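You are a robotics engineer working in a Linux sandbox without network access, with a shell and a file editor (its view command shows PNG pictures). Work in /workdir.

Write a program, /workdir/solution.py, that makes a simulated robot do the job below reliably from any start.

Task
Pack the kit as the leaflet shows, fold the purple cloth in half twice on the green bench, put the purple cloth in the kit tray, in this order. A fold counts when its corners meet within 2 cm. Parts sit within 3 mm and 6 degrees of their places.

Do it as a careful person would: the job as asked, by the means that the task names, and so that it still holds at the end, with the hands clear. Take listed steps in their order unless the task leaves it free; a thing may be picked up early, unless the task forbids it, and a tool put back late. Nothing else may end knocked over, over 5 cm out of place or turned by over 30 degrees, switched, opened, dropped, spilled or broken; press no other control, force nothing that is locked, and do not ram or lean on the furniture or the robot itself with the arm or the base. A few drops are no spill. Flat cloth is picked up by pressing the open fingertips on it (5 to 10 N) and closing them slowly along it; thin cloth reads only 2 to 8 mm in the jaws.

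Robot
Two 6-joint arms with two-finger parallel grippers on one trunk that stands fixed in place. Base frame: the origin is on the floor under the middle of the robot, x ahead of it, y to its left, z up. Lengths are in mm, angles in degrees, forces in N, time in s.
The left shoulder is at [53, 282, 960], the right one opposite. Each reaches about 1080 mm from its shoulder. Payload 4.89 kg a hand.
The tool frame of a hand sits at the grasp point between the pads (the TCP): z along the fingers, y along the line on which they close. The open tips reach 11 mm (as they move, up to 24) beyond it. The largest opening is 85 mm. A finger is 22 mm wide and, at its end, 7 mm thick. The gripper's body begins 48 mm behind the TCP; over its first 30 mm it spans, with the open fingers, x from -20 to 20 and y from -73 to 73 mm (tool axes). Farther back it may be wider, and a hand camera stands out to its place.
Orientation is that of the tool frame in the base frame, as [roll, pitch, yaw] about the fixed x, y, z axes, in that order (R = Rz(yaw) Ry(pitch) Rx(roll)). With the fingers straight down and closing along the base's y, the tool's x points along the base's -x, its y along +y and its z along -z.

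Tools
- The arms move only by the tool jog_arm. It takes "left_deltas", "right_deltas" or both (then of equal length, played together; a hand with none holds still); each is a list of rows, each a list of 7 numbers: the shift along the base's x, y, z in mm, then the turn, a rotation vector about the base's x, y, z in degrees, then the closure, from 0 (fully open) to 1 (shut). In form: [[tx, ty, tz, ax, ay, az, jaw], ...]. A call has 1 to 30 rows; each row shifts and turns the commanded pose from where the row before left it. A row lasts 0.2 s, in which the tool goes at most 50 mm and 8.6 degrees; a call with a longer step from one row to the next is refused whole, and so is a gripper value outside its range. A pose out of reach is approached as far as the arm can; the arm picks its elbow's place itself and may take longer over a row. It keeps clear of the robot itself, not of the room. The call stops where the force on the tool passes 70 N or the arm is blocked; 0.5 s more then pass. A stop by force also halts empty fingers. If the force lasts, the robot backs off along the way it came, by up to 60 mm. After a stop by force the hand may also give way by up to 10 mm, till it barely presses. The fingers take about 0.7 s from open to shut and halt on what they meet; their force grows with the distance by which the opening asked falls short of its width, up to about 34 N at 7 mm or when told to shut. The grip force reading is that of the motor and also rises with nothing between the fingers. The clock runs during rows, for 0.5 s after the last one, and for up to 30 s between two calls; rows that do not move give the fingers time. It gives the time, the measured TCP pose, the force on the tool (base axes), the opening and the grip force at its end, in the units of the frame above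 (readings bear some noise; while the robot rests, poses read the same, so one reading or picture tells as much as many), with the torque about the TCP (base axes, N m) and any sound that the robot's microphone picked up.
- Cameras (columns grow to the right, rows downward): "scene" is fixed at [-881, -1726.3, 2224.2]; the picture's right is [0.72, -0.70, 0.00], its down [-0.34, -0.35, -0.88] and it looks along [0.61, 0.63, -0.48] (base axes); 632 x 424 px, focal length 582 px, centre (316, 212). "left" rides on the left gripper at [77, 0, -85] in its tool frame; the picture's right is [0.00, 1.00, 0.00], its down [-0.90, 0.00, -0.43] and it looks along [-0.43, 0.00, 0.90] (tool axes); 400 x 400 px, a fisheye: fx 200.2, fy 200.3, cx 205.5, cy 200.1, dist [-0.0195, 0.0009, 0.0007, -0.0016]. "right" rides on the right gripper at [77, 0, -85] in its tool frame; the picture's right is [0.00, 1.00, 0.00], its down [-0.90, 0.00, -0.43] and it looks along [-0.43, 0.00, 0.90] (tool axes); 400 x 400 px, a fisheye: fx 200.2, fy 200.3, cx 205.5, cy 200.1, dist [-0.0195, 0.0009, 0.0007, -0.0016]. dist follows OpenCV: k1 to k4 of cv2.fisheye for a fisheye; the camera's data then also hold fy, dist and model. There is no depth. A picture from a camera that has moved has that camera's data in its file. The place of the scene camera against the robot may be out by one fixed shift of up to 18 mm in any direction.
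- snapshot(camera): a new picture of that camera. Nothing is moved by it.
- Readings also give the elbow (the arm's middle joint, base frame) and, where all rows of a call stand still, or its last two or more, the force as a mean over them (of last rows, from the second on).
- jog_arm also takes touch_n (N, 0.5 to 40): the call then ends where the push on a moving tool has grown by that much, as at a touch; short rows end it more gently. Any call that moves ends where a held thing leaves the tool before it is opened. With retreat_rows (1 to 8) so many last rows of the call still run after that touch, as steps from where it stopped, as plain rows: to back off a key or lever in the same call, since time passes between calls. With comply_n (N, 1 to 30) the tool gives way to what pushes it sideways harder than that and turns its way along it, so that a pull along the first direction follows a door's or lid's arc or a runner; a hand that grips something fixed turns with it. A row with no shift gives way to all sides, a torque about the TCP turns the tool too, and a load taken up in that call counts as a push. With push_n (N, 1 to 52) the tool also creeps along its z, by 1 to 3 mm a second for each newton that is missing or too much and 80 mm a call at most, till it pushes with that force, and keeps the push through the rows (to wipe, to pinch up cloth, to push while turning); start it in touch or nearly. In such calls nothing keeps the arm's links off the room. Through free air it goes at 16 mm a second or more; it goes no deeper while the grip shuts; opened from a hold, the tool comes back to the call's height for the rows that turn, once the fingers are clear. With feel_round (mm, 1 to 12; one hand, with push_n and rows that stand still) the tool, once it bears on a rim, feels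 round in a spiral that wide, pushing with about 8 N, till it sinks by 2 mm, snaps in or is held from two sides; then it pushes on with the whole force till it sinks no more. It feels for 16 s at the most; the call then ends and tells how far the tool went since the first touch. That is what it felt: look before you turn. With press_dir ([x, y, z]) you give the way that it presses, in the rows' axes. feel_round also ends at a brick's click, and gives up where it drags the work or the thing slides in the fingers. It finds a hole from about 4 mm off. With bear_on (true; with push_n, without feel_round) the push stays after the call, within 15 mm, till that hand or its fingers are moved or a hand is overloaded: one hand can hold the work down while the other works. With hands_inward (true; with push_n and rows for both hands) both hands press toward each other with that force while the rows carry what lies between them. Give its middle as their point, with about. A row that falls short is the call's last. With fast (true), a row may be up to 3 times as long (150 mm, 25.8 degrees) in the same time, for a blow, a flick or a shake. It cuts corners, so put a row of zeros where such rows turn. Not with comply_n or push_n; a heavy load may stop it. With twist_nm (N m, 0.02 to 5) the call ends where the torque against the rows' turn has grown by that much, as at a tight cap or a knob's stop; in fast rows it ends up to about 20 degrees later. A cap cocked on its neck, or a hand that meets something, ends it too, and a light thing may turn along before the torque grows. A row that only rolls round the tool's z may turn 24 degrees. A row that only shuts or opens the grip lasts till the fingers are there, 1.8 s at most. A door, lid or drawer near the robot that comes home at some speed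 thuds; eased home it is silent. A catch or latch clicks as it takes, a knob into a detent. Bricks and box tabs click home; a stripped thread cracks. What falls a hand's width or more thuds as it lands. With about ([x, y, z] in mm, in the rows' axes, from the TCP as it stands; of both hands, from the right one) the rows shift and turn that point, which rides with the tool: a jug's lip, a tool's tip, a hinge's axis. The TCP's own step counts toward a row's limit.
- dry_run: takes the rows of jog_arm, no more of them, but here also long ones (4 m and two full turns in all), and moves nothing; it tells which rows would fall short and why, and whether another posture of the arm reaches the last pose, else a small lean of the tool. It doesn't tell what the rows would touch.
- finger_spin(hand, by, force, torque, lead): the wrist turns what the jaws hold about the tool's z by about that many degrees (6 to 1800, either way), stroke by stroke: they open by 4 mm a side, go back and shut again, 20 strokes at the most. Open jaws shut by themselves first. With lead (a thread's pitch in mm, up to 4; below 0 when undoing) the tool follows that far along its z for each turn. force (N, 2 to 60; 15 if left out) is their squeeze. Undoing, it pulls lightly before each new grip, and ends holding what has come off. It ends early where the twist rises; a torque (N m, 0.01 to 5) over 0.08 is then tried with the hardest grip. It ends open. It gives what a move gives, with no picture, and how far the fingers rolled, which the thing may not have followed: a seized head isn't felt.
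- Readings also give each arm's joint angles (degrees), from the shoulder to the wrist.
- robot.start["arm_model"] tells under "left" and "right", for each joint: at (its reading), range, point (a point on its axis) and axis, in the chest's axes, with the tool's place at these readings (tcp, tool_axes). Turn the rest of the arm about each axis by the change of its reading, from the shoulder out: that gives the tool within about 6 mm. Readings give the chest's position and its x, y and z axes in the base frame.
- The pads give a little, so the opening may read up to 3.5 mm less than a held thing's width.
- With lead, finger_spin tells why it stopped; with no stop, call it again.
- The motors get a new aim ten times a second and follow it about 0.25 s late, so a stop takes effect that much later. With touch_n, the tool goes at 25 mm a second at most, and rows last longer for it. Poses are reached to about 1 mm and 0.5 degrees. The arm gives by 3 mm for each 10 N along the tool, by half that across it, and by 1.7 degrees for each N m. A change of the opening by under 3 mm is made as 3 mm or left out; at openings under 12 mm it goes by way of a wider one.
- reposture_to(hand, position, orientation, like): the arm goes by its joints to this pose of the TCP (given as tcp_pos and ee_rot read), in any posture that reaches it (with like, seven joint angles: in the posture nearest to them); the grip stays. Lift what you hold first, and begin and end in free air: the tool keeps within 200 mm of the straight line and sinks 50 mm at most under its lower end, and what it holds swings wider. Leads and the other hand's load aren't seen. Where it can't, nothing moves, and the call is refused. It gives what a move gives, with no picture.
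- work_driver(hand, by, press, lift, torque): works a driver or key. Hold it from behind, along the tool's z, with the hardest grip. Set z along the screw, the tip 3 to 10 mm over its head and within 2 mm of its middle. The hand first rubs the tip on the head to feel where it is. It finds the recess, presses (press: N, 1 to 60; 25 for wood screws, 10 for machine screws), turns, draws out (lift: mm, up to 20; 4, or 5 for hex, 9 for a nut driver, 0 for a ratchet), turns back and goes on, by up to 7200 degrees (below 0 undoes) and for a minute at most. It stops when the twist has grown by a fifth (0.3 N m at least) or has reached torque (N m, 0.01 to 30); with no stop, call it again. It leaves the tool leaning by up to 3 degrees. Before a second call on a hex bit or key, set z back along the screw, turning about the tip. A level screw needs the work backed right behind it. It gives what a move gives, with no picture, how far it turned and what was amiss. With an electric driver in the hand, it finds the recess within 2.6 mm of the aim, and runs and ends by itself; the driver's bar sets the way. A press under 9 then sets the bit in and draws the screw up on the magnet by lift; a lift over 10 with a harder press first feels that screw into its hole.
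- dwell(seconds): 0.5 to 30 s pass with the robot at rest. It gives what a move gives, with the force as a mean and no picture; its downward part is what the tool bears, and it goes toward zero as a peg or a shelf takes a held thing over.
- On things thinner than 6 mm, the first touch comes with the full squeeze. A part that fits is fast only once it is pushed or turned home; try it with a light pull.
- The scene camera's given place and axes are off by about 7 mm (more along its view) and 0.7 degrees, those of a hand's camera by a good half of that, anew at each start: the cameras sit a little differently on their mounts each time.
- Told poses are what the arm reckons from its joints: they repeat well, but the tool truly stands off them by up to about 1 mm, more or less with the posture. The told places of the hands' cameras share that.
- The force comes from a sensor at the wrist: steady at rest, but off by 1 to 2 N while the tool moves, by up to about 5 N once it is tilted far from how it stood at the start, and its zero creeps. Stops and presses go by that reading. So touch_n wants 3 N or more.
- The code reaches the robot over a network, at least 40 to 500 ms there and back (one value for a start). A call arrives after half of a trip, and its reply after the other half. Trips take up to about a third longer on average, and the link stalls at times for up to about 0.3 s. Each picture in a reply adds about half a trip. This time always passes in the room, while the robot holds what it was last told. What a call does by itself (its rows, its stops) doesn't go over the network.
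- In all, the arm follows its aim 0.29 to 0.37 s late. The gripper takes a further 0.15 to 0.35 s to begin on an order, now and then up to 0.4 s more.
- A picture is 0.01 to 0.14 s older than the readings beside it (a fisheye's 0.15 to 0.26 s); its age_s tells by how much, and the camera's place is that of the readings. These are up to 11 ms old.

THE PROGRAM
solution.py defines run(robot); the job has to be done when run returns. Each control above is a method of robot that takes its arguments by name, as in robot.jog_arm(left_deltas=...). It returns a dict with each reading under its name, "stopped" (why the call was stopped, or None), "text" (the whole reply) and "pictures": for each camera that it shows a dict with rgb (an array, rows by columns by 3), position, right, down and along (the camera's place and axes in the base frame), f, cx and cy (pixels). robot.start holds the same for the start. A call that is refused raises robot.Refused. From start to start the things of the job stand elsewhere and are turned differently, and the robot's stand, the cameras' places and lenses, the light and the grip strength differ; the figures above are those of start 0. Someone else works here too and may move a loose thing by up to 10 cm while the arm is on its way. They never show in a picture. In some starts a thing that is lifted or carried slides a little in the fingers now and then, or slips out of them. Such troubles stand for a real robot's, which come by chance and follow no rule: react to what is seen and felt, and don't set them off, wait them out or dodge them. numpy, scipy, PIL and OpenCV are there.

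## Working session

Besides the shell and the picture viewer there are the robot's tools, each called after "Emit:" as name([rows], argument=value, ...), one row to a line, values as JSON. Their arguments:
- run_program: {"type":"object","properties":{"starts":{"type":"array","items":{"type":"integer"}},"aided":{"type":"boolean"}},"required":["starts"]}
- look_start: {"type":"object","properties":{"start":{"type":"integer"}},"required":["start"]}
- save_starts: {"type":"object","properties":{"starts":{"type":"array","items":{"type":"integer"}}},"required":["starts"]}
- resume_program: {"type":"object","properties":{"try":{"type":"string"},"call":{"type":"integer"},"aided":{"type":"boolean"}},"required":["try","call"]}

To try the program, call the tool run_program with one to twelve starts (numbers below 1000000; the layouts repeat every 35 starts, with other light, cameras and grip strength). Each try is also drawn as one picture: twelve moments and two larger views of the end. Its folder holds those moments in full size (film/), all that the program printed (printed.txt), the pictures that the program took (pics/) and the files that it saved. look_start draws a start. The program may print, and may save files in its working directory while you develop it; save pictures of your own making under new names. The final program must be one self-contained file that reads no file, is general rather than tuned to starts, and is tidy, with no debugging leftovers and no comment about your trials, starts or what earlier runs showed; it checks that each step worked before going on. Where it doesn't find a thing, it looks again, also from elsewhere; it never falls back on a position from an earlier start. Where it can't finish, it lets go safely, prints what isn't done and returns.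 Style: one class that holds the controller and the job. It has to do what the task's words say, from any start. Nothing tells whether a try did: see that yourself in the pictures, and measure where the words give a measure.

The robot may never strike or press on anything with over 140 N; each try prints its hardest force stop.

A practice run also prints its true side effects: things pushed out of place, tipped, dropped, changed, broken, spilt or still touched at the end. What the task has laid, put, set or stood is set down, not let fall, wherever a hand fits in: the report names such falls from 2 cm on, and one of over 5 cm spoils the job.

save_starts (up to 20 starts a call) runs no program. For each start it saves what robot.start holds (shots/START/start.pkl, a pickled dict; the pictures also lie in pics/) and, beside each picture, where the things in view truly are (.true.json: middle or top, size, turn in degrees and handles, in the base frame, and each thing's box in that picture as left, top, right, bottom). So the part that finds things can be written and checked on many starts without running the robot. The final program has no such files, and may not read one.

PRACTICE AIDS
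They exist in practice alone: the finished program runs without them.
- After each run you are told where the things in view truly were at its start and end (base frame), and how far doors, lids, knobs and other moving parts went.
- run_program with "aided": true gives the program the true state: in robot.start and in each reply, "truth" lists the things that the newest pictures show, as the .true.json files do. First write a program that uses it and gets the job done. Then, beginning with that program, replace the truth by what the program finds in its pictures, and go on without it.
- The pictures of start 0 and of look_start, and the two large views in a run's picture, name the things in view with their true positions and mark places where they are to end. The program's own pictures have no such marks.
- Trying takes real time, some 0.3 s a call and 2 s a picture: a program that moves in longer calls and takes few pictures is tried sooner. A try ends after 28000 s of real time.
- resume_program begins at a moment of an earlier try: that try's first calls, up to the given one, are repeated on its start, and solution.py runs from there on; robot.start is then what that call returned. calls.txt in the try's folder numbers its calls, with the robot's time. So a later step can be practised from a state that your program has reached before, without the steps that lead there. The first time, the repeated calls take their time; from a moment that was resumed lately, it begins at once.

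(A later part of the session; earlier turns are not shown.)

```bash
cd /workdir; cat src/p0_head.py src/p1_move.py
```

```text
"""Packs the sewing kit as its leaflet shows, folds the cloth twice and lays it in the tray."""
import re
from dataclasses import dataclass
from itertools import combinations, product

import cv2
import numpy as np
from scipy import ndimage
from scipy.optimize import least_squares, linear_sum_assignment
from scipy.spatial.transform import Rotation

HANDS = ("left", "right")
UP = np.array([0.0, 0.0, 1.0])
SIDE = {"left": 1, "right": -1}
ROLL = {"left": 0, "right": 180}            # the right hand works with its camera on top
CAMERA = np.array([77.0, 0.0, -85.0])       # a hand's camera in its tool frame
FINGER_TIP = 24.0                           # how far shut fingers reach beyond the TCP

# Sizes of the things, in mm. In the tray's frame u runs along the rack, to the right as the
# leaflet draws it, and v from the cloth's compartment toward the rack.
BENCH = 740.0
EDGE_BAND = 10.5        # the bare wood in front of the bench's green top
TRAY_HALF = np.array([112.0, 145.0])
TRAY_RIM, RACK_TOP, PEG_TOP, TRAY_FLOOR = BENCH + 38, BENCH + 24, BENCH + 58, BENCH + 5
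HOLE_RADIUS = 11.75
SLOTS_U = 42.0 * np.arange(-2, 3)
COMPARTMENT_V, COMPARTMENT_HALF, DIVIDER_V = -59.0, np.array([106.0, 80.0]), 24.0
KINDS = {               # bite: how far below its top a part is held
    "spool": dict(radius=17.0, height=52.0, row_v=111.5, bite=8.0, seat=RACK_TOP),
    "tube": dict(radius=12.0, height=56.0, row_v=50.0, bite=5.0, seat=TRAY_FLOOR),
}
LEAFLET_LEAN = 28.0
CARRY = BENCH + 86      # the level of a carried part's foot: over everything on the bench
PAD_SPOTS = ((0, 7), (0, 13), (4, 17))      # where on a pad to take a part: across it, along it
JAW_PLAY = 3.0          # between each open finger and a part
LYING_WAY = 230.0       # where the top of a lying part points for the right hand to stand it up most easily
LYING_MATCH = 0.15      # the least match that counts as a lying part

CLOTH = 262.0           # a side of the open cloth
CLOTH_TOP = BENCH + 1
OVERHANG = 65.0         # how far the once folded cloth hangs over the bench's edge to be taken
CORNER_OUT = 28.0       # how far the twice folded cloth's loose corners stick out there, and which way
CORNER_WAY = 150.0
DOWNWARD = [0, 0, -1]


class Failure(Exception):
    """A step could not be done."""


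@dataclass
class View:
    """A hand camera's picture, with the place and the axes (as rows) that it was taken from."""
    rgb: np.ndarray
    origin: np.ndarray
    axes: np.ndarray
    lens: dict


@dataclass(eq=False)
class Part:
    """A spool or a tube: where it stands, on which level, and the slot that it belongs in."""
    kind: str
    colour: np.ndarray
    xy: np.ndarray
    foot: float = BENCH
    slot: int = -1
    seated: bool = False

    @property
    def radius(self):
        return KINDS[self.kind]["radius"]

    @property
    def height(self):
        return KINDS[self.kind]["height"]

    @property
    def top(self):
        return self.foot + self.height

    @property
    def opening(self):
        return 2 * (self.radius + JAW_PLAY)


def unit(v):
    return np.asarray(v, float) / np.linalg.norm(v)


def at(xy, z):
    """Points of the plan, raised to the height z."""
    xy = np.asarray(xy, float)[..., :2]
    return np.concatenate([xy, np.broadcast_to(z, xy.shape[:-1])[..., None]], -1)


def heading(degrees):
    a = np.radians(degrees)
    return np.stack([np.cos(a), np.sin(a)], -1)


def bearing(v):
    return float(np.degrees(np.arctan2(v[1], v[0])))


def turn(axis, degrees):
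    return Rotation.from_rotvec(np.asarray(axis, float) * degrees, degrees=True).as_matrix()


def attitude(toward, lean, roll=0):
    """Tool axes for fingers that lean toward a bearing.

    With no roll they close across that bearing, and the camera is below the leaning hand.
    """
    return turn(UP, toward) @ turn([0, -1, 0], lean) @ turn(UP, roll) @ np.diag([-1.0, 1.0, -1.0])


def plan_grid(middle, half):
    """A square of points around a middle, a millimetre apart."""
    span = np.arange(-half, half + 1.0)
    return np.stack(np.meshgrid(span, span, indexing="ij"), -1) + middle[:2]


def disc(radius):
    return cv2.getStructuringElement(cv2.MORPH_ELLIPSE, (2 * radius + 1, 2 * radius + 1))


def chroma(rgb):
    """Red and blue against green, as log ratios: the colour apart from the light's strength."""
    log = np.log(np.maximum(rgb, 0) + 10.0)
    return log[..., [0, 2]] - log[..., 1:2]


def warmth(rgb):
    return chroma(rgb) @ np.float32([1, -1])


def yellowness(rgb):
    return np.maximum(np.minimum(rgb[..., 0], rgb[..., 1]) - rgb[..., 2], 0)


PARKED = {"left": ([600, 520, 1030], attitude(0, 0)), "right": ([640, -330, 1000], attitude(50, 20, 180))}


class KitPacker:
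    """The controller of the two arms and the job that they do."""

    def __init__(self, robot):
        self.robot = robot
        self.reading = robot.start
        self.gap = {hand: 85.0 for hand in HANDS}
        self.mount = {hand: np.zeros(6) for hand in HANDS}
        self.busy = "right"
        self.parts, self.bench_spots = [], []
        self.view = self.tray_middle = self.tray_axes = self.leaflet_foot = self.edge = self.square = None

    # ------------------------------------------------------------------ moving

    def pose(self, hand):
        axes = Rotation.from_euler("xyz", self.reading[hand + "_ee_rot"], degrees=True).as_matrix()
        return np.array(self.reading[hand + "_tcp_pos"], float), axes

    def play(self, *legs, step=45.0, twist=8.0, **options):
        """Moves through the legs and tells whether the hands got to the end of them.

        A leg maps hands to (position, axes, gap), where None keeps what is; under "rows" it may
        name the least number of rows that it lasts.
        """
        hands = [hand for hand in HANDS if any(hand in leg for leg in legs)]
        now = {hand: (*self.pose(hand), self.gap[hand]) for hand in hands}
        rows, owners = {hand: [] for hand in hands}, []
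        for number, leg in enumerate(legs):
            count, changes = leg.get("rows", 1), {}
            for hand in hands:
                old = now[hand]
                new = now[hand] = [o if n is None else n for o, n in zip(old, leg.get(hand, old))]
                shift = np.asarray(new[0], float) - old[0]
                swing = Rotation.from_matrix(new[1] @ old[1].T).as_rotvec(degrees=True)
                count = int(np.ceil(max(count, np.linalg.norm(shift) / step, np.linalg.norm(swing) / twist)))
                changes[hand] = np.r_[shift, swing], old[2], new[2]
            owners += [number] * count
            for hand, (change, old_gap, new_gap) in changes.items():
                for gap in np.linspace(old_gap, new_gap, count + 1)[1:]:
                    rows[hand].append([*(change / count).tolist(), float(np.clip(1 - gap / 85, 0, 1))])
        for first in range(0, len(owners), 30):
            deltas = {hand + "_deltas": rows[hand][first:first + 30] for hand in hands}
            self.reading = self.robot.jog_arm(**deltas, **options)
            stop = self.reading["stopped"] or ""
            row = re.search(r"row (\d+)", stop)
            last = min(first + (int(row[1]) if row else 30), len(owners)) - 1
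            for hand in hands:
                self.gap[hand] = 85 * (1 - rows[hand][last][6])
            if "left the tool" in stop:         # also told when fingers only leave the cloth that they touched
                rest = legs[owners[last]:]
                return self.play({**dict.fromkeys(hands, (None, None, None)), **rest[0]}, *rest[1:],
                                 step=step, twist=twist, **options)
            if stop or any("out of reach" in key for key in self.reading):
                return False
        return True

    def go(self, hand, position=None, axes=None, gap=None, rows=1, **options):
        return self.play({hand: (position, axes, gap), "rows": rows}, **options)

    def settle(self, hand, position, axes):
        """Takes out what is left of a move's error."""
        for _ in range(3):
            here, turned = self.pose(hand)
            if (np.linalg.norm(here - position) < 0.3
                    and Rotation.from_matrix(turned @ axes.T).magnitude() < np.radians(0.2)):
                break
            self.go(hand, position, axes, rows=2)

    def look(self, hand):
        self.reading = self.robot.dwell(seconds=0.5)        # a picture lags, so come to rest first
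        self.view = self.as_view(hand, self.robot.snapshot(camera=hand)["pictures"][hand])
        return self.view

    def look_from(self, hand, place, axes):
        """Brings the hand's camera to a place, or as near to it as the arm gets, and looks."""
        self.go(hand, np.asarray(place, float) - axes @ CAMERA, axes)
        return self.look(hand)

    @staticmethod
    def in_reach(hand, position, axes):
        """Whether the arm gets to the pose without being stretched out or wound up at the wrist."""
        side = SIDE[hand]
        wrist = position - 241.8 * axes[:, 2] - [60, 420 * side, 960]
        across = np.hypot(*wrist[:2])
        if across < 250:
            return False
        forward = at(heading(bearing(wrist) + side * np.degrees(np.arcsin(133.7 / across))), 0)
        link = unit(np.cross(axes[:, 2], np.cross(UP, forward)))
        forearm = wrist - 100 * link
        roll = np.degrees(np.arctan2(axes[:, 1] @ link, -axes[:, 0] @ link))
        return bool(np.hypot(forearm @ forward, forearm[2]) < 803 and -120 < roll < 170)
```

```bash
cd /workdir; cat src/p2_see.py src/p3_plan.py
```

```text
    # ------------------------------------------------------------------ seeing

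    def as_view(self, hand, picture):
        """The picture with the camera's place corrected by the mount's measured error."""
        axes = np.array([picture[k] for k in ("right", "down", "along")], float)
        origin, axes = self.remount(np.array(picture["position"], float), axes, self.mount[hand])
        return View(np.asarray(picture["rgb"], np.float32), origin, axes, picture)

    @staticmethod
    def remount(origin, axes, error):
        return origin + error[:3] @ axes, turn(error[3:], 1) @ axes

    @staticmethod
    def sample(view, points):
        """The colours in which a two-dimensional array of points in the room appears."""
        q = (points - view.origin) @ view.axes.T
        off_axis = np.hypot(q[..., 0], q[..., 1]) + 1e-9
        angle = np.arctan2(off_axis, q[..., 2])
        lens = view.lens
        spread = angle * np.polyval([*lens["dist"][::-1], 1.0], angle ** 2) / off_axis
        cols = (lens["cx"] + lens["f"] * spread * q[..., 0]).astype(np.float32)
        rows = (lens["cy"] + lens["fy"] * spread * q[..., 1]).astype(np.float32)
        return cv2.remap(view.rgb, cols, rows, cv2.INTER_CUBIC)

    def plan_view(self, view, z, middle, half):
        """The picture laid out on the level z, and the x and y of each of its pixels."""
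        grid = plan_grid(middle, half)
        return self.sample(view, at(grid, z)), grid

    @staticmethod
    def ring_mean(image, inner, outer):
        span = np.arange(-int(outer) - 1, int(outer) + 2)
        r = np.hypot(span[:, None], span)
        kernel = np.clip(np.minimum(r - inner, outer - r) + 0.5, 0, 1).astype(np.float32)
        return cv2.filter2D(image, -1, kernel / kernel.sum())

    @staticmethod
    def peaks(score, least, grid, most=14):
        found = np.argwhere((score == ndimage.maximum_filter(score, 21)) & (score > least))
        found = found[np.argsort(-score[tuple(found.T)])][:most]
        return [grid[tuple(k)] for k in found]

    def ring_colour(self, view, xy, z, radii):
        points = xy + np.asarray(radii, float)[:, None, None] * heading(np.arange(0, 360, 15))
        return np.median(self.sample(view, at(points, z)).reshape(-1, 3), 0)

    def fit_circle(self, view, kind, xy, z):
        """The middle of a hole or of a part's top near xy, from its edges; None if there is none."""
        xy = np.array(xy[:2], float)
        start = xy.copy()
        offsets = np.arange(-6, 6.01, 0.25)
        edges = {"hole": [(HOLE_RADIUS, 1)], "tube": [(11.8, 1)], "spool": [(8.9, -1), (14.0, 1)]}[kind]
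        faint = {"hole": 0.1, "tube": 2.0, "spool": 0.4}[kind]
        for window in (4.0, 2.5, 1.5, 1.2):
            spokes = heading(np.arange(0, 360, 7.5))
            if kind == "tube":      # toward the camera the cap's side hides the edge of its top
                away = (xy - view.origin[:2]) / (view.origin[2] - z)
                spokes = spokes[spokes @ away > -0.03]
                own = self.ring_colour(view, xy, z, [2, 4, 6])
            misses, strengths = [], []
            for radius, sign in edges:
                rgb = self.sample(view, at(xy + spokes[:, None] * (radius + offsets)[:, None], z))
                if kind == "tube":
                    level = np.linalg.norm(rgb - own, axis=-1)
                    level += 60 * np.linalg.norm(chroma(rgb) - chroma(own), axis=-1)
                else:
                    level = yellowness(rgb) if kind == "spool" else np.sqrt(np.maximum(rgb.sum(-1), 1))
                slope = np.maximum(sign * ndimage.gaussian_filter1d(level, 1.5, order=1), 0)
                weight = (slope * np.exp(-0.5 * (offsets / window) ** 2)) ** 4 + 1e-12
                misses.append(weight @ offsets / weight.sum(1))
                strengths.append(weight.max(1) ** 0.25)
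            misses, strengths = np.concatenate(misses), np.concatenate(strengths)
            terms = np.c_[np.tile(spokes, (len(edges), 1)), np.repeat(np.eye(len(edges)), len(spokes), 0)]
            clear = np.minimum(strengths / min(np.median(strengths), 3 * faint), 1)
            weight = clear
            for _ in range(6):
                normal = terms.T @ (terms * weight[:, None]) + np.diag([0.1, 0.1] + [4.0] * len(edges))
                fit = np.linalg.solve(normal, terms.T @ (weight * misses))
                left = misses - terms @ fit
                weight = clear / (1 + (left / 0.4) ** 2)
            xy += fit[:2]
        on_circle = np.mean((np.abs(left) < 0.7) & (clear > 0.3))
        self.dbg = (on_circle, fit[2:], np.median(strengths))
        if (on_circle < 0.65 or np.abs(fit[2:]).max() > 1.3 or np.median(strengths) < faint
                or np.linalg.norm(xy - start) > 9):
            return None
        return xy

    def find_holes(self, view, middle, half):
        image, grid = self.plan_view(view, RACK_TOP, middle, half)
        light = np.log(np.maximum(image.mean(-1), 0) + 10)
        around = self.ring_mean(light, 13.5, 16.5)
        uneven = np.sqrt(np.maximum(self.ring_mean(light ** 2, 13.5, 16.5) - around ** 2, 0))
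        score = around - self.ring_mean(light, -1, 10) - 1.5 * uneven
        fits = [self.fit_circle(view, "hole", xy, RACK_TOP) for xy in self.peaks(score, 0.25, grid)]
        return [xy for xy in fits if xy is not None]

    def find_tops(self, view, kind, foot, middle, half):
        """The parts of one kind that stand upright on the level foot, as (xy, colour)."""
        z = foot + KINDS[kind]["height"]
        image, grid = self.plan_view(view, z, middle, half)
        if kind == "spool":
            span = np.arange(-16, 17)
            r = np.hypot(span[:, None], span)
            rings = np.exp(-0.5 * ((r - 7.3) / 1.8) ** 2) + 0.7 * np.exp(-0.5 * ((r - 15.2) / 1.5) ** 2)
            rings = np.where(r < 16.5, rings - rings[r < 16.5].mean(), 0).astype(np.float32)
            yellow = yellowness(image)
            spread = self.ring_mean(yellow ** 2, -1, 16.5) - self.ring_mean(yellow, -1, 16.5) ** 2
            score = cv2.filter2D(yellow, -1, rings / np.sqrt((rings ** 2).sum() * (r < 16.5).sum()))
            guesses = self.peaks(score / np.sqrt(np.maximum(spread, 0) + 9), 0.35, grid)
        else:
            tint = chroma(image)
            inside = self.ring_mean(tint, -1, 9.5)
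            uneven = np.sqrt(np.maximum(self.ring_mean(tint ** 2, -1, 9.5) - inside ** 2, 0).sum(-1))
            contrast = np.linalg.norm(inside - self.ring_mean(tint, 13, 17), axis=-1)
            guesses = self.peaks(contrast - 1.5 * uneven, 0.12, grid, 24)
        tops = []
        for guess in guesses:
            xy = self.fit_circle(view, kind, guess, z)
            if xy is None or any(np.linalg.norm(xy - other) < 15 for other, _ in tops):
                continue
            colour = self.top_colour(view, kind, xy, z)
            if colour is not None:
                tops.append((xy, colour))
        return tops

    def top_colour(self, view, kind, xy, z):
        """The tint of a part's top and, for a spool, its lightness against its own yellow ring."""
        if kind == "tube":
            rgb = self.ring_colour(view, xy, z, [2, 5, 8])
            return np.r_[chroma(rgb), 0.0] if np.linalg.norm(chroma(rgb)) > 0.45 else None
        rgb = self.ring_colour(view, xy, z, [11, 12])
        ring = self.ring_colour(view, xy, z, [7, 8])
        return np.r_[chroma(rgb), np.log((rgb.mean() + 10) / (ring.mean() + 10))]

    def find_lying(self, view, part, foot, half):
        """The best match to a part on its side below the camera: how good it is, the part's middle
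        and the bearing of its top end, which on a tube has the stronger colour."""
        margin, own = 70, part.colour[:2]
        image, grid = self.plan_view(view, foot + part.radius, view.origin, half + margin)
        tint = cv2.blur(chroma(image), (5, 5))
        strength = np.clip((tint @ own + 0.1) / (own @ own + 0.1), 0.3, 1.3)        # shade and gloss pale a colour
        stray = np.linalg.norm(tint - strength[..., None] * own, axis=-1)
        tops = 2 * np.argwhere(((stray < 0.3) & (strength > 0.5))[margin:-margin:2, margin:-margin:2]) + margin
        alongs = np.r_[np.linspace(0, 12 - part.height, 4), 12 - part.height, 0]
        inner = np.array([(along, side * (part.radius - 5)) for along in alongs for side in (-1, 1)])
        outer = inner + np.array([(0, -8), (0, 8)] * 4 + [(-10, 0)] * 2 + [(10, 0)] * 2)
        best = (-np.inf, None, None)
        for way in range(0, 360, 4) if len(tops) else ():
            axes = heading(np.array([way, way + 90]))
            inside, outside = (tuple(np.rint(tops[:, None] + spots @ axes).astype(int).T) for spots in (inner, outer))
            cap, body = strength[inside][:2].mean(0), strength[inside][2:8]
            edges = np.sqrt(np.minimum(np.linalg.norm(tint[inside] - tint[outside], axis=-1), 0.5)).mean(0) ** 2
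            match = (edges - 0.6 * stray[inside].mean(0) - 0.4 * body.std(0)
                     + 0.3 * np.minimum(cap - body.mean(0), 0.3) * (part.kind == "tube"))
            if match.max() > best[0]:
                best = (match.max(), grid[tuple(tops[match.argmax()])] - (part.height / 2 - 6) * axes[0], way)
        return best

    # ------------------------------------------------------------------ planning grasps

    def on_tray(self, u, v):
        return self.tray_middle + np.stack(np.broadcast_arrays(u, v), -1) @ self.tray_axes

    def slot_place(self, kind, slot):
        return self.on_tray(SLOTS_U[slot], KINDS[kind]["row_v"])

    def level_at(self, xy):
        """The level on which a thing would stand at these points: the bench, the tray's floor or its rack."""
        uv = (xy - self.tray_middle) @ self.tray_axes.T
        in_hole = np.hypot(np.abs(uv[..., :1] - SLOTS_U).min(-1), uv[..., 1] - KINDS["tube"]["row_v"]) < 5
        sunk = in_hole | (uv[..., 1] < DIVIDER_V)
        return np.select([(np.abs(uv) > TRAY_HALF).any(-1), sunk], [BENCH, TRAY_FLOOR], RACK_TOP)

    @staticmethod
    def hand_shape(gap):
        """Points on the outside of a hand, in its tool frame."""
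        half = gap / 2
        blocks = [  # half width, inner and outer side, from and to along the fingers
            (11, half, half + 7, -15, 22), (14, half + 5, half + 22, -30, -18), (18, half, half + 30, -48, -32),
            (20, 0, max(half + 30, 62), -78, -48), (42, 0, 45, -160, -80), (60, 0, 60, -290, -170)]
        points = [[x, side * y, z] for width, inner, outer, back, front in blocks for side in (-1, 1)
                  for x in (-width, 0, width) for y in (inner, outer) for z in np.linspace(back, front, 5)]
        return np.array(points + [CAMERA + 22 * side * d for d in np.eye(3) for side in (-1, 1)])

    def clearance(self, part, xy, points):
        """The room between points of a hand and everything but the part, which is to stand at xy."""
        posts = [(*other.xy, other.radius, other.top) for other in self.parts
                 if part is None or (other.kind, other.slot) != (part.kind, part.slot)]
        posts += [(*peg, 5, PEG_TOP) for peg in self.slot_place("spool", np.arange(5))
                  if np.linalg.norm(peg - xy) > 10]
        posts = np.array(posts)[:, None]
        low = points[points[:, 2] < CARRY + 10]
        by_posts = np.maximum(np.linalg.norm(low[:, :2] - posts[..., :2], axis=-1) - posts[..., 2],
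                              low[:, 2] - posts[..., 3])
        uv = (low[:, :2] - self.tray_middle) @ self.tray_axes.T
        outside = (np.abs(uv) - TRAY_HALF).max(1)
        inside = np.minimum(-outside - 6, np.abs(uv[:, 1] - DIVIDER_V) - 3)
        by_walls = np.maximum(np.maximum(outside, inside), low[:, 2] - TRAY_RIM)
        leaflet = self.leaflet_foot - 8 + (points[:, 2] - BENCH) * np.tan(np.radians(LEAFLET_LEAN))
        return float(min(by_posts.min(initial=99), by_walls.min(initial=99), (leaflet - points[:, 0]).min()))

    def best_approach(self, hand, part, xy, top, lean, grip):
        """The most room that a hand can have with the part's top at a place, and its axes for that."""
        flipped = hand == "right"
        shape = self.hand_shape(part.opening)
        best = (-np.inf, None)
        for toward in range(10, 131, 5) if flipped else range(-120, 31, 5):
            axes = attitude(toward, lean, ROLL[hand])
            tcp = at(xy, top) - axes @ grip
            if self.in_reach(hand, tcp, axes) and self.in_reach(hand, tcp + 80 * UP, axes):
                room = self.clearance(part, xy, tcp + shape @ axes.T)
                room = min(room, 6) + 0.05 * min(room, 20) - 0.004 * abs(abs(toward) - 65)
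                if room > best[0]:
                    best = (room, axes)
        return best

    def plan_transfer(self, hand, part, xy, foot):
        """How to take the part and stand it at xy: the tool's axes at either end, which have one
        lean so that the part stays upright, and the place of the part's top in the tool frame."""
        best = (1.0, None)
        flipped = hand == "right"
        for lean in range(15, 51, 5) if flipped else (5, 15, 25):
            up = attitude(0, lean, ROLL[hand])[2]
            for rank, (across, along) in enumerate(PAD_SPOTS):
                grip = np.array([across if flipped else -across, 0, along]) + KINDS[part.kind]["bite"] * up
                room_to, put = self.best_approach(hand, part, xy, foot + part.height, lean, grip)
                if room_to > best[0]:
                    room_from, take = self.best_approach(hand, part, part.xy, part.top, lean, grip)
                    worth = min(room_from, room_to) - 0.03 * abs(lean - 35) - 0.7 * rank
                    if worth > best[0]:
                        best = (worth, (take, put, grip))
                        self.dbg = min(room_from, room_to), rank
        return best[1]

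    def plan_righting(self, part, way):
        """How the right hand takes a part that lies with its top toward a bearing, by its sides or by its
        ends, and sets it down on a free spot: upright, or else lying so that it can be stood up from there.

        Gives the hand's poses at both ends, its opening, the spot and whether the part will stand; or None.
        """
        axis, middle = at(heading(way), 0), at(part.xy, part.foot + part.radius)
        body = np.array([end * part.height / 2 * axis + side * part.radius * np.cross(UP, axis)
                         for end, side in product((-1, 0, 1), (-1, 1))])

        def room(tcp, axes, opening, *load):
            if not (self.in_reach("right", tcp, axes) and self.in_reach("right", tcp + 110 * UP, axes)):
                return -np.inf
            points = np.vstack([tcp + self.hand_shape(opening) @ axes.T, *load])
            floor = (points[:, 2] - self.level_at(points[:, :2])).min()
            return min(self.clearance(part, np.zeros(2), points), 5 * floor + 5, 8)

        takes = []
        for by_sides, lean, roll, shift, play in product((True, False), (0, 20, -20, 32, -32, 45, 55), (0, 180),
                                                         (6, -6, 14), (10, 6)):
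            toward, opening = (way + 180, 2 * part.radius + play) if by_sides else (way + 90, part.height + play)
            axes = attitude(toward, lean, roll)
            tcp = self.lowest_tip_at(at(part.xy + shift * heading(toward), part.foot + 2), axes)[0]
            takes.append((room(tcp, axes, opening) + 0.6 * (play - 10), tcp, axes, opening, by_sides and lean > 30))
        takes.sort(key=lambda take: -take[0])
        spots = sorted(self.bench_spots + [self.on_tray(0, COMPARTMENT_V)], key=lambda spot: -self.clearance(
            part, spot, at([spot, spot + 60 * heading(LYING_WAY)], BENCH)))
        upended = turn(np.cross(axis, UP), 90)
        for upright, least in ((True, 4), (False, 4), (True, 0), (False, -5)):
            swings = [turn(UP, yaw) @ upended for yaw in range(0, 360, 20)] if upright else [turn(UP, LYING_WAY - way)]
            for (room_from, tcp, axes, opening, can_upend), swing, spot in product(takes, swings, spots):
                if room_from > least and (can_upend or not upright):
                    there = at(spot, self.level_at(spot) + (part.height / 2 if upright else part.radius))
                    put = there + swing @ (tcp - middle), swing @ axes
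                    if room(*put, opening, there + UP + 1.2 * body @ swing.T * [1, 1, 0.8]) > 4:
                        return (tcp, axes), put, opening, spot, upright
        return None
```

```bash
cd /workdir; cat src/p4_survey.py
```

```text
    # ------------------------------------------------------------------ the tray, the parts, the leaflet

    def find_row(self, view):
        """The rack's five holes, or the tubes in them, in a row; None if not all of them show."""
        middle = view.origin[:2] + view.axes[2, :2] * 100
        points = self.find_holes(view, middle, 340)
        if any(part.seated and part.kind == "tube" for part in self.parts):
            points += [xy for xy, _ in self.find_tops(view, "tube", TRAY_FLOOR, middle, 340)]
        for first, last in combinations(points, 2):
            if abs(np.linalg.norm(last - first) / np.ptp(SLOTS_U) - 1) < 0.1:
                row = np.linspace(first, last, 5)
                misses = np.linalg.norm(row[:, None] - np.array(points), axis=-1)
                if misses.min(1).max() < 4:
                    return np.array(points)[misses.argmin(1)]
        return None

    def compartment_side(self, view, row):
        """The side of the row on which the tray goes on for the longer way: 1 left, -1 right, 0 unclear."""
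        along = unit(row[-1] - row[0])
        across = np.array([-along[1], along[0]])
        wood = np.median(warmth(self.sample(view, at((row[1:] + row[:-1])[None] / 2, RACK_TOP))))

        def wooden(us, side):
            spots = row[2] + np.array(us)[:, None, None] * along + side * np.arange(115, 180, 8)[:, None] * across
            return np.mean(warmth(self.sample(view, at(spots, TRAY_RIM))) > wood - 0.35)

        left, right = (wooden((-90, -45, 0, 45, 90), side) - wooden((-130, 130), side) for side in (1, -1))
        return np.sign(left - right) if max(left, right) > 0.7 and abs(left - right) > 0.25 else 0

    def set_tray(self, middle, yaw):
        self.tray_middle, self.tray_axes = np.asarray(middle), heading(np.array([yaw, yaw + 90]))

    def find_tray(self, hand):
        """Looks over the bench till the rack shows; gives the view and the row of holes in it."""
        axes = attitude(50, 25, 180) if hand == "right" else attitude(-10, 10)
        places = [(790, 40, 1040), (700, 120, 1040), (830, 150, 1040), (720, -80, 1040), (850, -40, 1000)]
        if self.tray_middle is not None:
            places.insert(0, (*self.tray_middle - [10, 30 if hand == "right" else -30], 1020))
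        for place in places:
            view = self.look_from(hand, place, axes)
            row = self.find_row(view)
            side = 0 if row is None else self.compartment_side(view, row)
            if side:
                row = row[::-1] if side > 0 else row
                yaw = bearing(row[-1] - row[0])
                self.set_tray(row.mean(0) - KINDS["tube"]["row_v"] * heading(yaw + 90), yaw)
                return view, row
        raise Failure("the kit tray is not to be seen")

    def calibrate(self, hand):
        """Finds how the hand's camera sits on its mount, from views of the rack from several sides."""
        if hand == "right":
            sides = [((-10, -40, 950), attitude(100, 30, 180)), ((-20, -30, 950), attitude(45, 42, 180)),
                     ((-60, 30, 990), attitude(60, 10, 180))]
        else:
            sides = [((-10, 110, 970), attitude(-90, 10)), ((-110, 40, 960), attitude(-10, 10)),
                     ((-70, -40, 1000), attitude(35, 0))]
        sights = [self.find_tray(hand)]
        for offset, axes in sides * 2:
            view = self.look_from(hand, at(self.slot_place("tube", 2), 0) + offset, axes)
            row = self.find_row(view)
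            if row is not None and (row[-1] - row[0]) @ self.tray_axes[0] < 0:
                row = row[::-1]
            if row is not None and np.linalg.norm(row[2] - sights[0][1][2]) < 14:
                sights.append((view, row))
            else:
                again = self.find_tray(hand)
                if np.linalg.norm(again[1][2] - sights[0][1][2]) > 4:       # the tray has been moved
                    sights = [again]
            if len(sights) == 4:
                break
        rays = [(at(row, self.row_levels()) - view.origin) @ view.axes.T for view, row in sights]

        def misfit(x):
            self.set_tray(x[6:8], x[8])
            misses = [x[:6] / [4, 4, 7, 0.4, 0.4, 0.4]]
            for (view, _), ray in zip(sights, rays):
                origin, axes = self.remount(view.origin, view.axes, x[:6])
                ray = ray @ axes
                seen = origin[:2] + ray[:, :2] * ((self.row_levels() - origin[2]) / ray[:, 2])[:, None]
                off = seen - self.slot_place("tube", np.arange(5))
                misses += [off.mean(0) / 0.4, (off - off.mean(0)).ravel() / 0.25]
            return np.concatenate(misses)

        start = np.r_[np.zeros(6), self.tray_middle, bearing(self.tray_axes[0])]
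        found = least_squares(misfit, start, loss="soft_l1").x
        self.set_tray(found[6:8], found[8])
        self.mount[hand] = self.mount[hand] + found[:6]

    def row_levels(self):
        """The level of what shows in each slot of the tubes' row: the hole's rim or a tube's top."""
        levels = np.full(5, RACK_TOP)
        for part in self.parts:
            if part.seated and part.kind == "tube":
                levels[part.slot] = part.top
        return levels

    def track_tray(self, view, near):
        """Corrects the tray's place from the holes and parts that show around a point of it."""
        marks = [("hole", self.slot_place("tube", slot), RACK_TOP, 1.0)
                 for slot in np.flatnonzero(self.row_levels() == RACK_TOP)]
        marks += [(part.kind, self.slot_place(part.kind, part.slot), part.top, 0.1)
                  for part in self.parts if part.seated]
        pairs = [(xy, self.fit_circle(view, kind, xy, z), trust / (1 + (np.linalg.norm(xy - near) / 80) ** 2))
                 for kind, xy, z, trust in marks]
        pairs = [pair for pair in pairs if pair[1] is not None]
        if len(pairs) < 2:
            return False
        expected, seen, weight = (np.array(column) for column in zip(*pairs))
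        was, now = np.average(expected, 0, weight), np.average(seen, 0, weight)
        a, b = expected - was, seen - now
        angle = np.arctan2(weight @ (a[:, 0] * b[:, 1] - a[:, 1] * b[:, 0]), weight @ (a * b).sum(1) + 600)
        spin = turn(UP, np.degrees(angle))[:2, :2]
        if np.average(np.linalg.norm(a @ spin.T - b, axis=1), weights=weight) > 1.5:
            return False
        self.set_tray(now + spin @ (self.tray_middle - was), bearing(self.tray_axes[0]) + np.degrees(angle))
        for part in self.parts:
            if part.seated:
                part.xy = self.slot_place(part.kind, part.slot)
        return True

    def standing_parts(self, view, foot):
        """The parts that stand upright on a level, well inside the view."""
        middle = view.origin[:2] + view.axes[2, :2] * 60
        found = [Part(kind, colour, xy, foot) for kind in KINDS
                 for xy, colour in self.find_tops(view, kind, foot, middle, 1.15 * (view.origin[2] - foot))]

        def is_side_of(part, other):
            body = (view.origin[:2] - other.xy) * other.height / (view.origin[2] - foot)
            share = np.clip((part.xy - other.xy) @ body / (body @ body + 1e-6), 0, 1)
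            return (part.kind == "tube" and (share > 0 or other.kind == "spool")
                    and np.linalg.norm(other.xy + share * body - part.xy) < other.radius + 3)

        return [part for part in found if self.level_at(part.xy) == foot
                and np.linalg.norm(part.xy - view.origin[:2]) < 1.1 * (view.origin[2] - part.top)
                and not any(other is not part and is_side_of(part, other) for other in found)]

    def survey(self, *levels):
        """Looks over the bench's right end and the tray from one place after another.

        After each look it yields the view and the standing parts that two views so far agree on.
        """
        once, twice = [], []
        for place, toward in (((760, -190, 1060), 25), ((790, -290, 1010), 80), ((720, -90, 1010), 40),
                              ((870, -190, 1010), 35), ((660, -260, 1010), 25), ((780, -420, 1010), 60),
                              ((840, -300, 990), 25), ((840, -90, 990), 60), ((680, -150, 990), 90),
                              (at(self.tray_middle - [40, 0], 1010), 50), (at(self.tray_middle + [20, -60], 1010), 40)):
            view = self.look_from("right", place, attitude(toward, 25, 180))
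            seen = [part for foot in levels for part in self.standing_parts(view, foot)]
            for part in seen:
                if any(self.alike(part, other) and np.linalg.norm(part.xy - other.xy) < 6 for other in once):
                    twice = [other for other in twice if not self.alike(part, other)
                             and np.linalg.norm(part.xy - other.xy) > 20] + [part]
            once += seen
            yield view, twice

    def find_parts(self):
        """Finds the five spools and the five tubes; gives the views that it took."""
        views = []
        for view, parts in self.survey(BENCH):
            views.append(view)
            if all(sum(part.kind == kind for part in parts) == 5 for kind in KINDS):
                self.parts, self.bench_spots = parts, [part.xy for part in parts]
                return views
        raise Failure("five spools and five tubes are not to be seen")

    def look_down_at(self, xy):
        place = min(xy[0], self.leaflet_foot - 50), xy[1], BENCH + 220
        return self.look_from("right", place, attitude(50, 25, 180))

    def find_again(self, part):
        """Looks for a part that is not where it was, and notes where the other loose ones are now.

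        A part that has fallen over is stood up again.
        """
        views, found = [], False
        for view, parts in self.survey(BENCH, TRAY_FLOOR, RACK_TOP):
            views.append(view)
            for seen in parts:
                known = min((other for other in self.parts if other.kind == seen.kind),
                            key=lambda other: self.colour_gap(seen, other))
                if not known.seated:
                    known.xy, known.foot = seen.xy, seen.foot
                    found |= known is part
            if found:       # seen at a slant, a lying tube's cap can pass for a standing one's
                views.append(self.look_down_at(part.xy))
                if self.spot_part(self.view, part, 6) is not None:
                    return
                break
        matches = sorted((self.find_lying(view, part, TRAY_FLOOR, 170) for view in views), key=lambda m: -m[0])
        if not (any(match > LYING_MATCH and self.stand_up(part, xy) for match, xy, _ in matches[:5]) or found):
            raise Failure(f"a {part.kind} is lost")

    @staticmethod
    def colour_gap(part, other):
        return np.linalg.norm((part.colour - other.colour) * [1, 0.6, 0.8])

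    def alike(self, part, other):
        return part.kind == other.kind and self.colour_gap(part, other) < 0.33

    def find_drawing(self, view):
        """The leaflet's drawing of the kit from above: its place, and its colours by kind and slot."""
        lean = np.radians(LEAFLET_LEAN)
        right, up = np.array([0.0, -1.0, 0.0]), np.array([np.sin(lean), 0.0, np.cos(lean)])
        corner = np.array([(self.leaflet_foot or 980) - 40 * np.tan(lean), view.origin[1] + 330, BENCH - 40])

        def in_room(pixels):
            return corner + pixels[..., :1] * right + pixels[..., 1:] * up

        page = self.sample(view, in_room(np.stack(np.meshgrid(np.arange(660.0), np.arange(380.0)), -1)))
        warm = cv2.GaussianBlur(warmth(page), (0, 0), 1)
        light = page.min(-1)
        brown = (warm - np.median(warm[light >= np.percentile(light, 85)]) > 0.24) & (page.max(-1) > 35)
        brown = cv2.morphologyEx(brown.astype(np.uint8), cv2.MORPH_OPEN, np.ones((3, 3)))
        for outline in cv2.findContours(brown, cv2.RETR_EXTERNAL, cv2.CHAIN_APPROX_SIMPLE)[0]:
            hull = cv2.convexHull(outline)
            middle, size, angle = cv2.minAreaRect(hull)
            if not (50 < min(size) < 130 and abs(max(size) / min(size) - 1.3) < 0.2
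                    and cv2.contourArea(hull) > 0.88 * size[0] * size[1]):
                continue
            box = cv2.boxPoints((middle, size, angle))
            box = hull[np.linalg.norm(hull[:, 0] - box[:, None], axis=-1).argmin(1), 0].astype(np.float32)
            for start in range(4):
                corners = np.roll(box, start, 0)
                if np.linalg.norm(corners[1] - corners[0]) > np.linalg.norm(corners[2] - corners[1]):
                    continue
                to_page = cv2.getPerspectiveTransform(
                    np.float32(TRAY_HALF * [[-1, -1], [1, -1], [1, 1], [-1, 1]]), corners)

                def dots(v, radius, warp=to_page):
                    spots = np.c_[SLOTS_U, np.full(5, v)][:, None] + radius * heading(np.arange(0, 360, 20))
                    return np.median(self.sample(view, in_room(cv2.perspectiveTransform(spots, warp))), 1)

                rack, tubes = dots(79, 4), dots(KINDS["tube"]["row_v"], 3)
                spools = dots(KINDS["spool"]["row_v"], 10)
                if (np.ptp(chroma(rack), axis=0).max() < 0.2
                        and np.linalg.norm(chroma(tubes) - chroma(rack), axis=1).min() > 0.2):
                    ray = in_room(np.array(middle)) - view.origin
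                    place = view.origin + ray * (BENCH + 56 - view.origin[2]) / ray[2]
                    return place, {"tube": np.c_[chroma(tubes), np.zeros(5)],
                                   "spool": np.c_[chroma(spools), np.log(spools.mean(1) / rack.mean(1))]}
        return None

    def read_leaflet(self, views):
        """Gives each part its slot, by the colours in the leaflet's drawing of the kit from above."""
        sights = [sight for sight in map(self.find_drawing, views) if sight]
        place = sights[0][0] if sights else np.array([1000.0, -170.0, BENCH + 56])
        for offset in ((-125, -20, 170), (-130, -70, 170), (-130, 40, 180), (-190, -130, 230), (-190, 110, 230)):
            sight = self.find_drawing(self.look_from("right", place + offset, attitude(25, 55, 180)))
            if sight is None:
                continue
            self.leaflet_foot = sight[0][0] - 56 * np.tan(np.radians(LEAFLET_LEAN))
            agreement = []
            for kind, drawn in sight[1].items():
                parts = [part for part in self.parts if part.kind == kind]
                drawn, real = (c - c.mean(0) for c in (drawn, np.array([part.colour for part in parts])))
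                likeness = real @ drawn.T / np.linalg.norm(real) / np.linalg.norm(drawn)
                rows, slots = linear_sum_assignment(likeness, maximize=True)
                agreement.append(likeness[rows, slots].sum())
                for part, slot in zip(parts, slots):
                    part.slot = int(slot)
            self.dbg = agreement
            if min(agreement) > 0.85:
                return
        raise Failure("the leaflet cannot be read")
```

```bash
cd /workdir; cat src/p5_kit.py src/p6_cloth_see.py
```

```text
    # ------------------------------------------------------------------ packing the kit

    def park(self, hand):
        self.rise(hand, CARRY + 30)
        self.go(hand, *PARKED[hand], 85)

    def rise(self, hand, level):
        here = self.pose(hand)[0]
        return here[2] >= level or self.go(hand, at(here, level), step=30)

    def spot_part(self, view, part, radius):
        """The middle of a part's top if it shows within some distance of where it should be."""
        for xy, colour in self.find_tops(view, part.kind, part.foot, part.xy, radius + 20):
            seen = Part(part.kind, colour, xy)
            known = min((other for other in self.parts if other.kind == part.kind),
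                        key=lambda other: self.colour_gap(seen, other))
            if known is part and np.linalg.norm(xy - part.xy) < radius:
                return xy
        return None

    def take(self, hand, part, axes, grip):
        """Closes the fingers on a standing part and lifts it; False if it is not there."""
        def tcp(above=0.0):
            return at(part.xy, part.top + above) - axes @ grip

        self.rise(hand, CARRY + 30)
        self.go(hand, at(tcp(), CARRY + 35), axes, part.opening + 20)
        xy = self.spot_part(self.look(hand), part, 12)
        if xy is None:
            return False
        part.xy = xy
        self.go(hand, tcp(28), axes, part.opening, rows=3)
        xy = self.spot_part(self.look(hand), part, 5)
        if xy is None:
            return False
        part.xy = xy
        self.go(hand, tcp(28), axes)
        if not self.go(hand, tcp(), axes, step=5, touch_n=6):
            self.rise(hand, CARRY + 30)
            return False
        self.settle(hand, tcp(), axes)
        self.go(hand, gap=0)
        if abs(self.reading[hand + "_finger_gap"] - 2 * part.radius) > 4:
            self.release(hand, part.opening)
            return False
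        return self.go(hand, tcp(CARRY - part.foot), step=25)

    def holds(self, hand, part):
        return self.reading[hand + "_finger_gap"] > 2 * part.radius - 6

    def insert(self, hand, part, axes, grip):
        """Stands the held part on its peg or in its hole and lets go; False if it is lost on the way."""
        seat = KINDS[part.kind]["seat"]
        behind = heading(bearing(axes[:, 0]))       # stop short of the rack, so that the part does not hide it
        for distance in (85, 120, 60):
            self.go(hand, at(self.slot_place("tube", part.slot) - distance * behind, CARRY + part.height)
                    - axes @ grip, axes, step=35)
            view = self.look(hand)
            if not self.holds(hand, part):
                return False
            if self.track_tray(view, self.slot_place(part.kind, part.slot)):
                break
            self.find_tray(hand)
        else:
            raise Failure("the rack is not to be made out")
        here, turned = self.pose(hand)
        top = here + turned @ grip
        xy = self.fit_circle(view, part.kind, top, top[2])
        self.dbg = None if xy is None else (xy - top[:2]).round(1)
        if xy is not None:
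            grip = turned.T @ (at(xy, top[2]) - here)

        def tcp(foot):
            return at(self.slot_place(part.kind, part.slot), foot + part.height) - axes @ grip

        entry = (PEG_TOP if part.kind == "spool" else RACK_TOP) + 5
        self.play({hand: (tcp(CARRY), axes, None)}, {hand: (tcp(entry), axes, None)}, step=20)
        self.settle(hand, tcp(entry), axes)
        self.go(hand, tcp(seat - 3), axes, step=3, touch_n=5)
        self.note("down", hand, self.pose(hand)[0] - tcp(seat))
        if self.pose(hand)[0][2] > tcp(seat + 4)[2] and self.holds(hand, part):
            self.go(hand, rows=10, push_n=8, press_dir=[0, 0, -1], feel_round=4)
            self.note("felt", hand, self.pose(hand)[0] - tcp(seat))
        self.release(hand, part.opening)
        return True

    def release(self, hand, opening):
        self.go(hand, gap=opening)
        self.go(hand, self.pose(hand)[0] + 55 * UP, step=20)

    def is_seated(self, hand, part):
        """Checks by sight that the part stands in its slot, and notes that."""
        self.track_tray(self.look(hand), self.slot_place(part.kind, part.slot))
        placed = Part(part.kind, part.colour, self.slot_place(part.kind, part.slot), KINDS[part.kind]["seat"])
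        xy = self.fit_circle(self.view, part.kind, placed.xy, placed.top)
        self.note("seated", hand, None if xy is None else self.tray_axes @ (xy - placed.xy))
        if xy is not None and np.linalg.norm(xy - placed.xy) < 3.5:
            part.xy, part.foot, part.seated = placed.xy, placed.foot, True
        return part.seated

    def use(self, hand):
        """Gets the other hand out of the way."""
        if hand != self.busy:
            self.park(self.busy)
            self.busy = hand

    def set_down(self, hand, tcp, axes, opening):
        """Brings the held part over a pose, lowers it till it touches and lets go."""
        self.go(hand, tcp + 90 * UP, axes, step=35)
        self.go(hand, tcp - 4 * UP, axes, step=4, touch_n=5)
        self.release(hand, opening)

    def stand_up(self, part, xy):
        """Stands up a part that lies near xy; False if it is not there or cannot be got at."""
        def unwind(gap=None):       # by way of the middle of the wrist's range
            self.rise("right", CARRY + 45)
            self.go("right", (self.pose("right")[0] + [760, -180, 900]) / 2, attitude(-15, 0), gap)

        for _ in range(4):
            foot = float(self.level_at(xy))
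            match, xy, way = self.find_lying(self.look_down_at(xy), part, foot, 65)
            if match < LYING_MATCH or any(other is not part and np.linalg.norm(other.xy - xy) < other.radius + 6
                                          for other in self.parts):
                return False
            part.xy, part.foot = xy, foot
            plan = self.plan_righting(part, way)
            self.note("righting", "right", [match * 100, *xy, way] + ([plan[2], *plan[3], plan[4]] if plan else []))
            if plan is None:
                return False
            (tcp, axes), put, opening, spot, upright = plan
            unwind(opening)
            self.play(*({"right": (tcp + up * UP, axes, None)} for up in (110, 62)))
            self.go("right", tcp - 2 * UP, axes, step=4, touch_n=6)
            self.go("right", gap=0)
            held = self.holds("right", part)
            if held:
                unwind()
                self.set_down("right", *put, opening)
                xy = spot
            else:
                self.release("right", opening)
            unwind(85)
            if held and upright:
                part.xy, part.foot = spot, float(self.level_at(spot))
                return True
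        return False

    def hand_over(self, part):
        """Stands a part in the tray's empty compartment, where the other hand can take it over."""
        for u, v in ((-40, -40), (0, -50), (-40, -70), (30, -60), (-70, -60)):
            there = Part(part.kind, part.colour, self.on_tray(u, v), TRAY_FLOOR, part.slot)
            plan = self.plan_transfer("right", part, there.xy, there.foot)
            if plan and self.plan_packing("left", there):
                take, put, grip = plan
                self.use("right")
                if not self.take("right", part, take, grip):
                    return False
                self.set_down("right", at(there.xy, there.top) - put @ grip, put, part.opening)
                part.xy, part.foot = there.xy, there.foot
                return True
        raise Failure(f"no hand can bring a {part.kind} to its place")

    def plan_packing(self, hand, part):
        return self.plan_transfer(hand, part, self.slot_place(part.kind, part.slot), KINDS[part.kind]["seat"])

    def pack_part(self, part):
        for _ in range(8):
            hand, plan = next(((hand, plan) for hand in ("right", "left") if (plan := self.plan_packing(hand, part))),
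                              (None, None))
            if plan is None:
                if self.hand_over(part):
                    continue
            else:
                take, put, grip = plan
                self.use(hand)
                try:
                    if (self.take(hand, part, take, grip) and self.insert(hand, part, put, grip)
                            and self.is_seated(hand, part)):
                        return
                except Failure:
                    self.set_down(hand, at(part.xy, part.top) - take @ grip, take, part.opening)
                    raise
            self.use("right")
            self.go("right", gap=85)
            self.find_again(part)
        raise Failure(f"a {part.kind} does not go into its place")

    def pack_kit(self):
        self.calibrate("left")
        self.play({"left": (*PARKED["left"], None), "right": ([700, -220, 1000], attitude(-70, 0), None)},
                  {"right": ([720, -100, 980], attitude(50, 25, 180), None)})
        self.calibrate("right")
        self.read_leaflet(self.find_parts())
        for kind in KINDS:
            for part in sorted((part for part in self.parts if part.kind == kind),
                               key=lambda part: -self.slot_place(kind, part.slot)[1]):
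                self.pack_part(part)
        self.use("left")

    # ------------------------------------------------------------------ seeing the cloth

    @staticmethod
    def purple(image):
        tint = chroma(image)
        return (tint[..., 1] > np.maximum(tint[..., 0], 0.26)) & (tint[..., 0] > 0)

    def cloth_outline(self, view, points, least=4000):
        """Those of a plane's grid of points that lie on the cloth's outline; None if no cloth shows."""
        image = self.sample(view, points)
        tint, purple = chroma(image), self.purple(image)
        labels = ndimage.label(cv2.morphologyEx(purple.astype(np.uint8), cv2.MORPH_CLOSE, disc(6)))[0]
        body = labels == np.bincount(labels[purple], minlength=2)[1:].argmax() + 1
        if body.sum() < least:
            return None
        bench = (tint[..., 0] < -0.15) & (tint[..., 1] > -0.45)
        blue = image[..., 2] - image[..., 1] * (np.exp(np.median(tint[bench, 1])) if bench.sum() > 200 else 0.85)
        hem = (cv2.dilate(body.astype(np.uint8), disc(9)) > 0) & (blue > 0.45 * np.median(blue[body & purple]))
        whole = cv2.morphologyEx((body | hem).astype(np.uint8), cv2.MORPH_CLOSE, disc(3))
        outline = max(cv2.findContours(whole, cv2.RETR_EXTERNAL, cv2.CHAIN_APPROX_NONE)[0], key=cv2.contourArea)
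        return points[outline[:, 0, 1], outline[:, 0, 0]]

    @staticmethod
    def corner(outline, direction):
        """The corner of an outline that points in a direction."""
        reach = outline @ direction
        return np.average(outline, 0, np.exp(reach - reach.max())) + 4.0 * direction

    def cloth_corners(self, view, middle, half, z=CLOTH_TOP):
        """The corners of the lying cloth: near left, near right, far right, far left; or None."""
        outline = self.cloth_outline(view, at(plan_grid(middle, half), z))
        if outline is None or np.abs(outline[:, :2] - middle[:2]).max() > half - 2:
            return None
        yaw = (cv2.minAreaRect(outline[:, :2].astype(np.float32))[2] + 45) % 90 - 45
        return np.array([self.corner(outline[:, :2], way) for way in heading(yaw + np.array([135, 225, 315, 45]))])

    def see_cloth(self, near=None, height=240):
        """The corners of the cloth on the bench, from a view that is right above it and shows all of it."""
        places = [] if near is None else [at(near, BENCH + height) - [15, 0, 0]]
        places += [(800, 400, 1060), (720, 300, 1080), (760, 540, 1080), (880, 330, 1040)]
        self.go("left", gap=85)
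        for place in places:
            for _ in range(3):
                view = self.look_from("left", place, attitude(0, 0))
                corners = self.cloth_corners(view, view.origin, 330)
                if corners is None:
                    break
                middle, nearest = corners.mean(0), corners[:, 0].min()
                if (np.linalg.norm(middle - view.origin[:2]) < 70
                        and view.origin[0] - nearest < 0.61 * (view.origin[2] - BENCH)):
                    return corners
                place = (min(middle[0], nearest + 0.5 * height), middle[1], BENCH + height)
        raise Failure("the cloth is not to be seen")

    def stripes_lie_across(self, corners):
        """Whether the newest view shows the open cloth's stripes running from left to right."""
        share = np.linspace(0.1, 0.9, 160)[:, None]
        left, right = (corners[near] + share * (corners[far] - corners[near]) for near, far in ((0, 3), (1, 2)))
        light = self.sample(self.view, at(left[:, None] + share * (right - left)[:, None], CLOTH_TOP))[..., 1]
        return np.abs(np.diff(light, axis=0)).mean() > np.abs(np.diff(light, axis=1)).mean()

    def find_edge(self, y):
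        """Finds how far ahead the bench's near edge is, from right above it."""
        x = 615.0
        for shift in (0, 60, -60, 120):
            view = self.look_from("left", (x, y + shift, 960), attitude(0, 0))
            image, grid = self.plan_view(view, BENCH, view.origin, 130)
            green = chroma(image).sum(-1) < -0.2
            green &= chroma(image)[..., 0] < -0.12
            if green.mean() < 0.05:
                x += 60
                continue
            level = image[..., 1] - image[..., 0]
            top = ndimage.binary_opening(level > 0.4 * np.median(level[green]), np.ones((7, 1)))
            starts = grid[top.argmax(0), 0, 0][top.any(0)]
            x = float(np.percentile(starts, 30))
            if abs(x - view.origin[0]) < 40 and np.mean(np.abs(starts - x) < 4) > 0.35:
                self.edge = x - EDGE_BAND
                return
        raise Failure("the bench's edge is not to be seen")

    def see_flap(self, y):
        """How far left the outermost stripe is, of the cloth's end that hangs over the bench's edge near y."""
        for back, aside in ((120, 0), (130, 25), (110, -20)):
            view = self.look_from("left", (self.edge - back, y + aside, 875), attitude(0, 0))
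            ys = y + np.arange(-60, 61.0)
            points = np.stack(np.broadcast_arrays(self.edge - 3, ys[:, None], BENCH - np.arange(16, 32.0)), -1)
            band = self.sample(view, points).mean(1)
            cloth = ndimage.binary_opening(chroma(band)[:, 1] > 0.2, np.ones(15))
            light = ndimage.white_tophat(band[:, 1] + band[:, 2], 11) * ndimage.binary_dilation(cloth, iterations=9)
            stripes, count = ndimage.label(light > 0.4 * light.max())
            if count and not cloth[-10]:
                return float(np.average(ys, weights=light * (stripes == count)))
        raise Failure("the hanging end of the cloth is not to be seen")

    def see_corner(self, view, near, way):
        """The corner of the lying cloth that should be near a point and point along a bearing, or None."""
        outline = self.cloth_outline(view, at(plan_grid(near, 40), CLOTH_TOP), 300)
        corner = None if outline is None else self.corner(outline[:, :2], heading(way))
        return corner if corner is not None and np.abs(corner - near).max() < 30 else None
```

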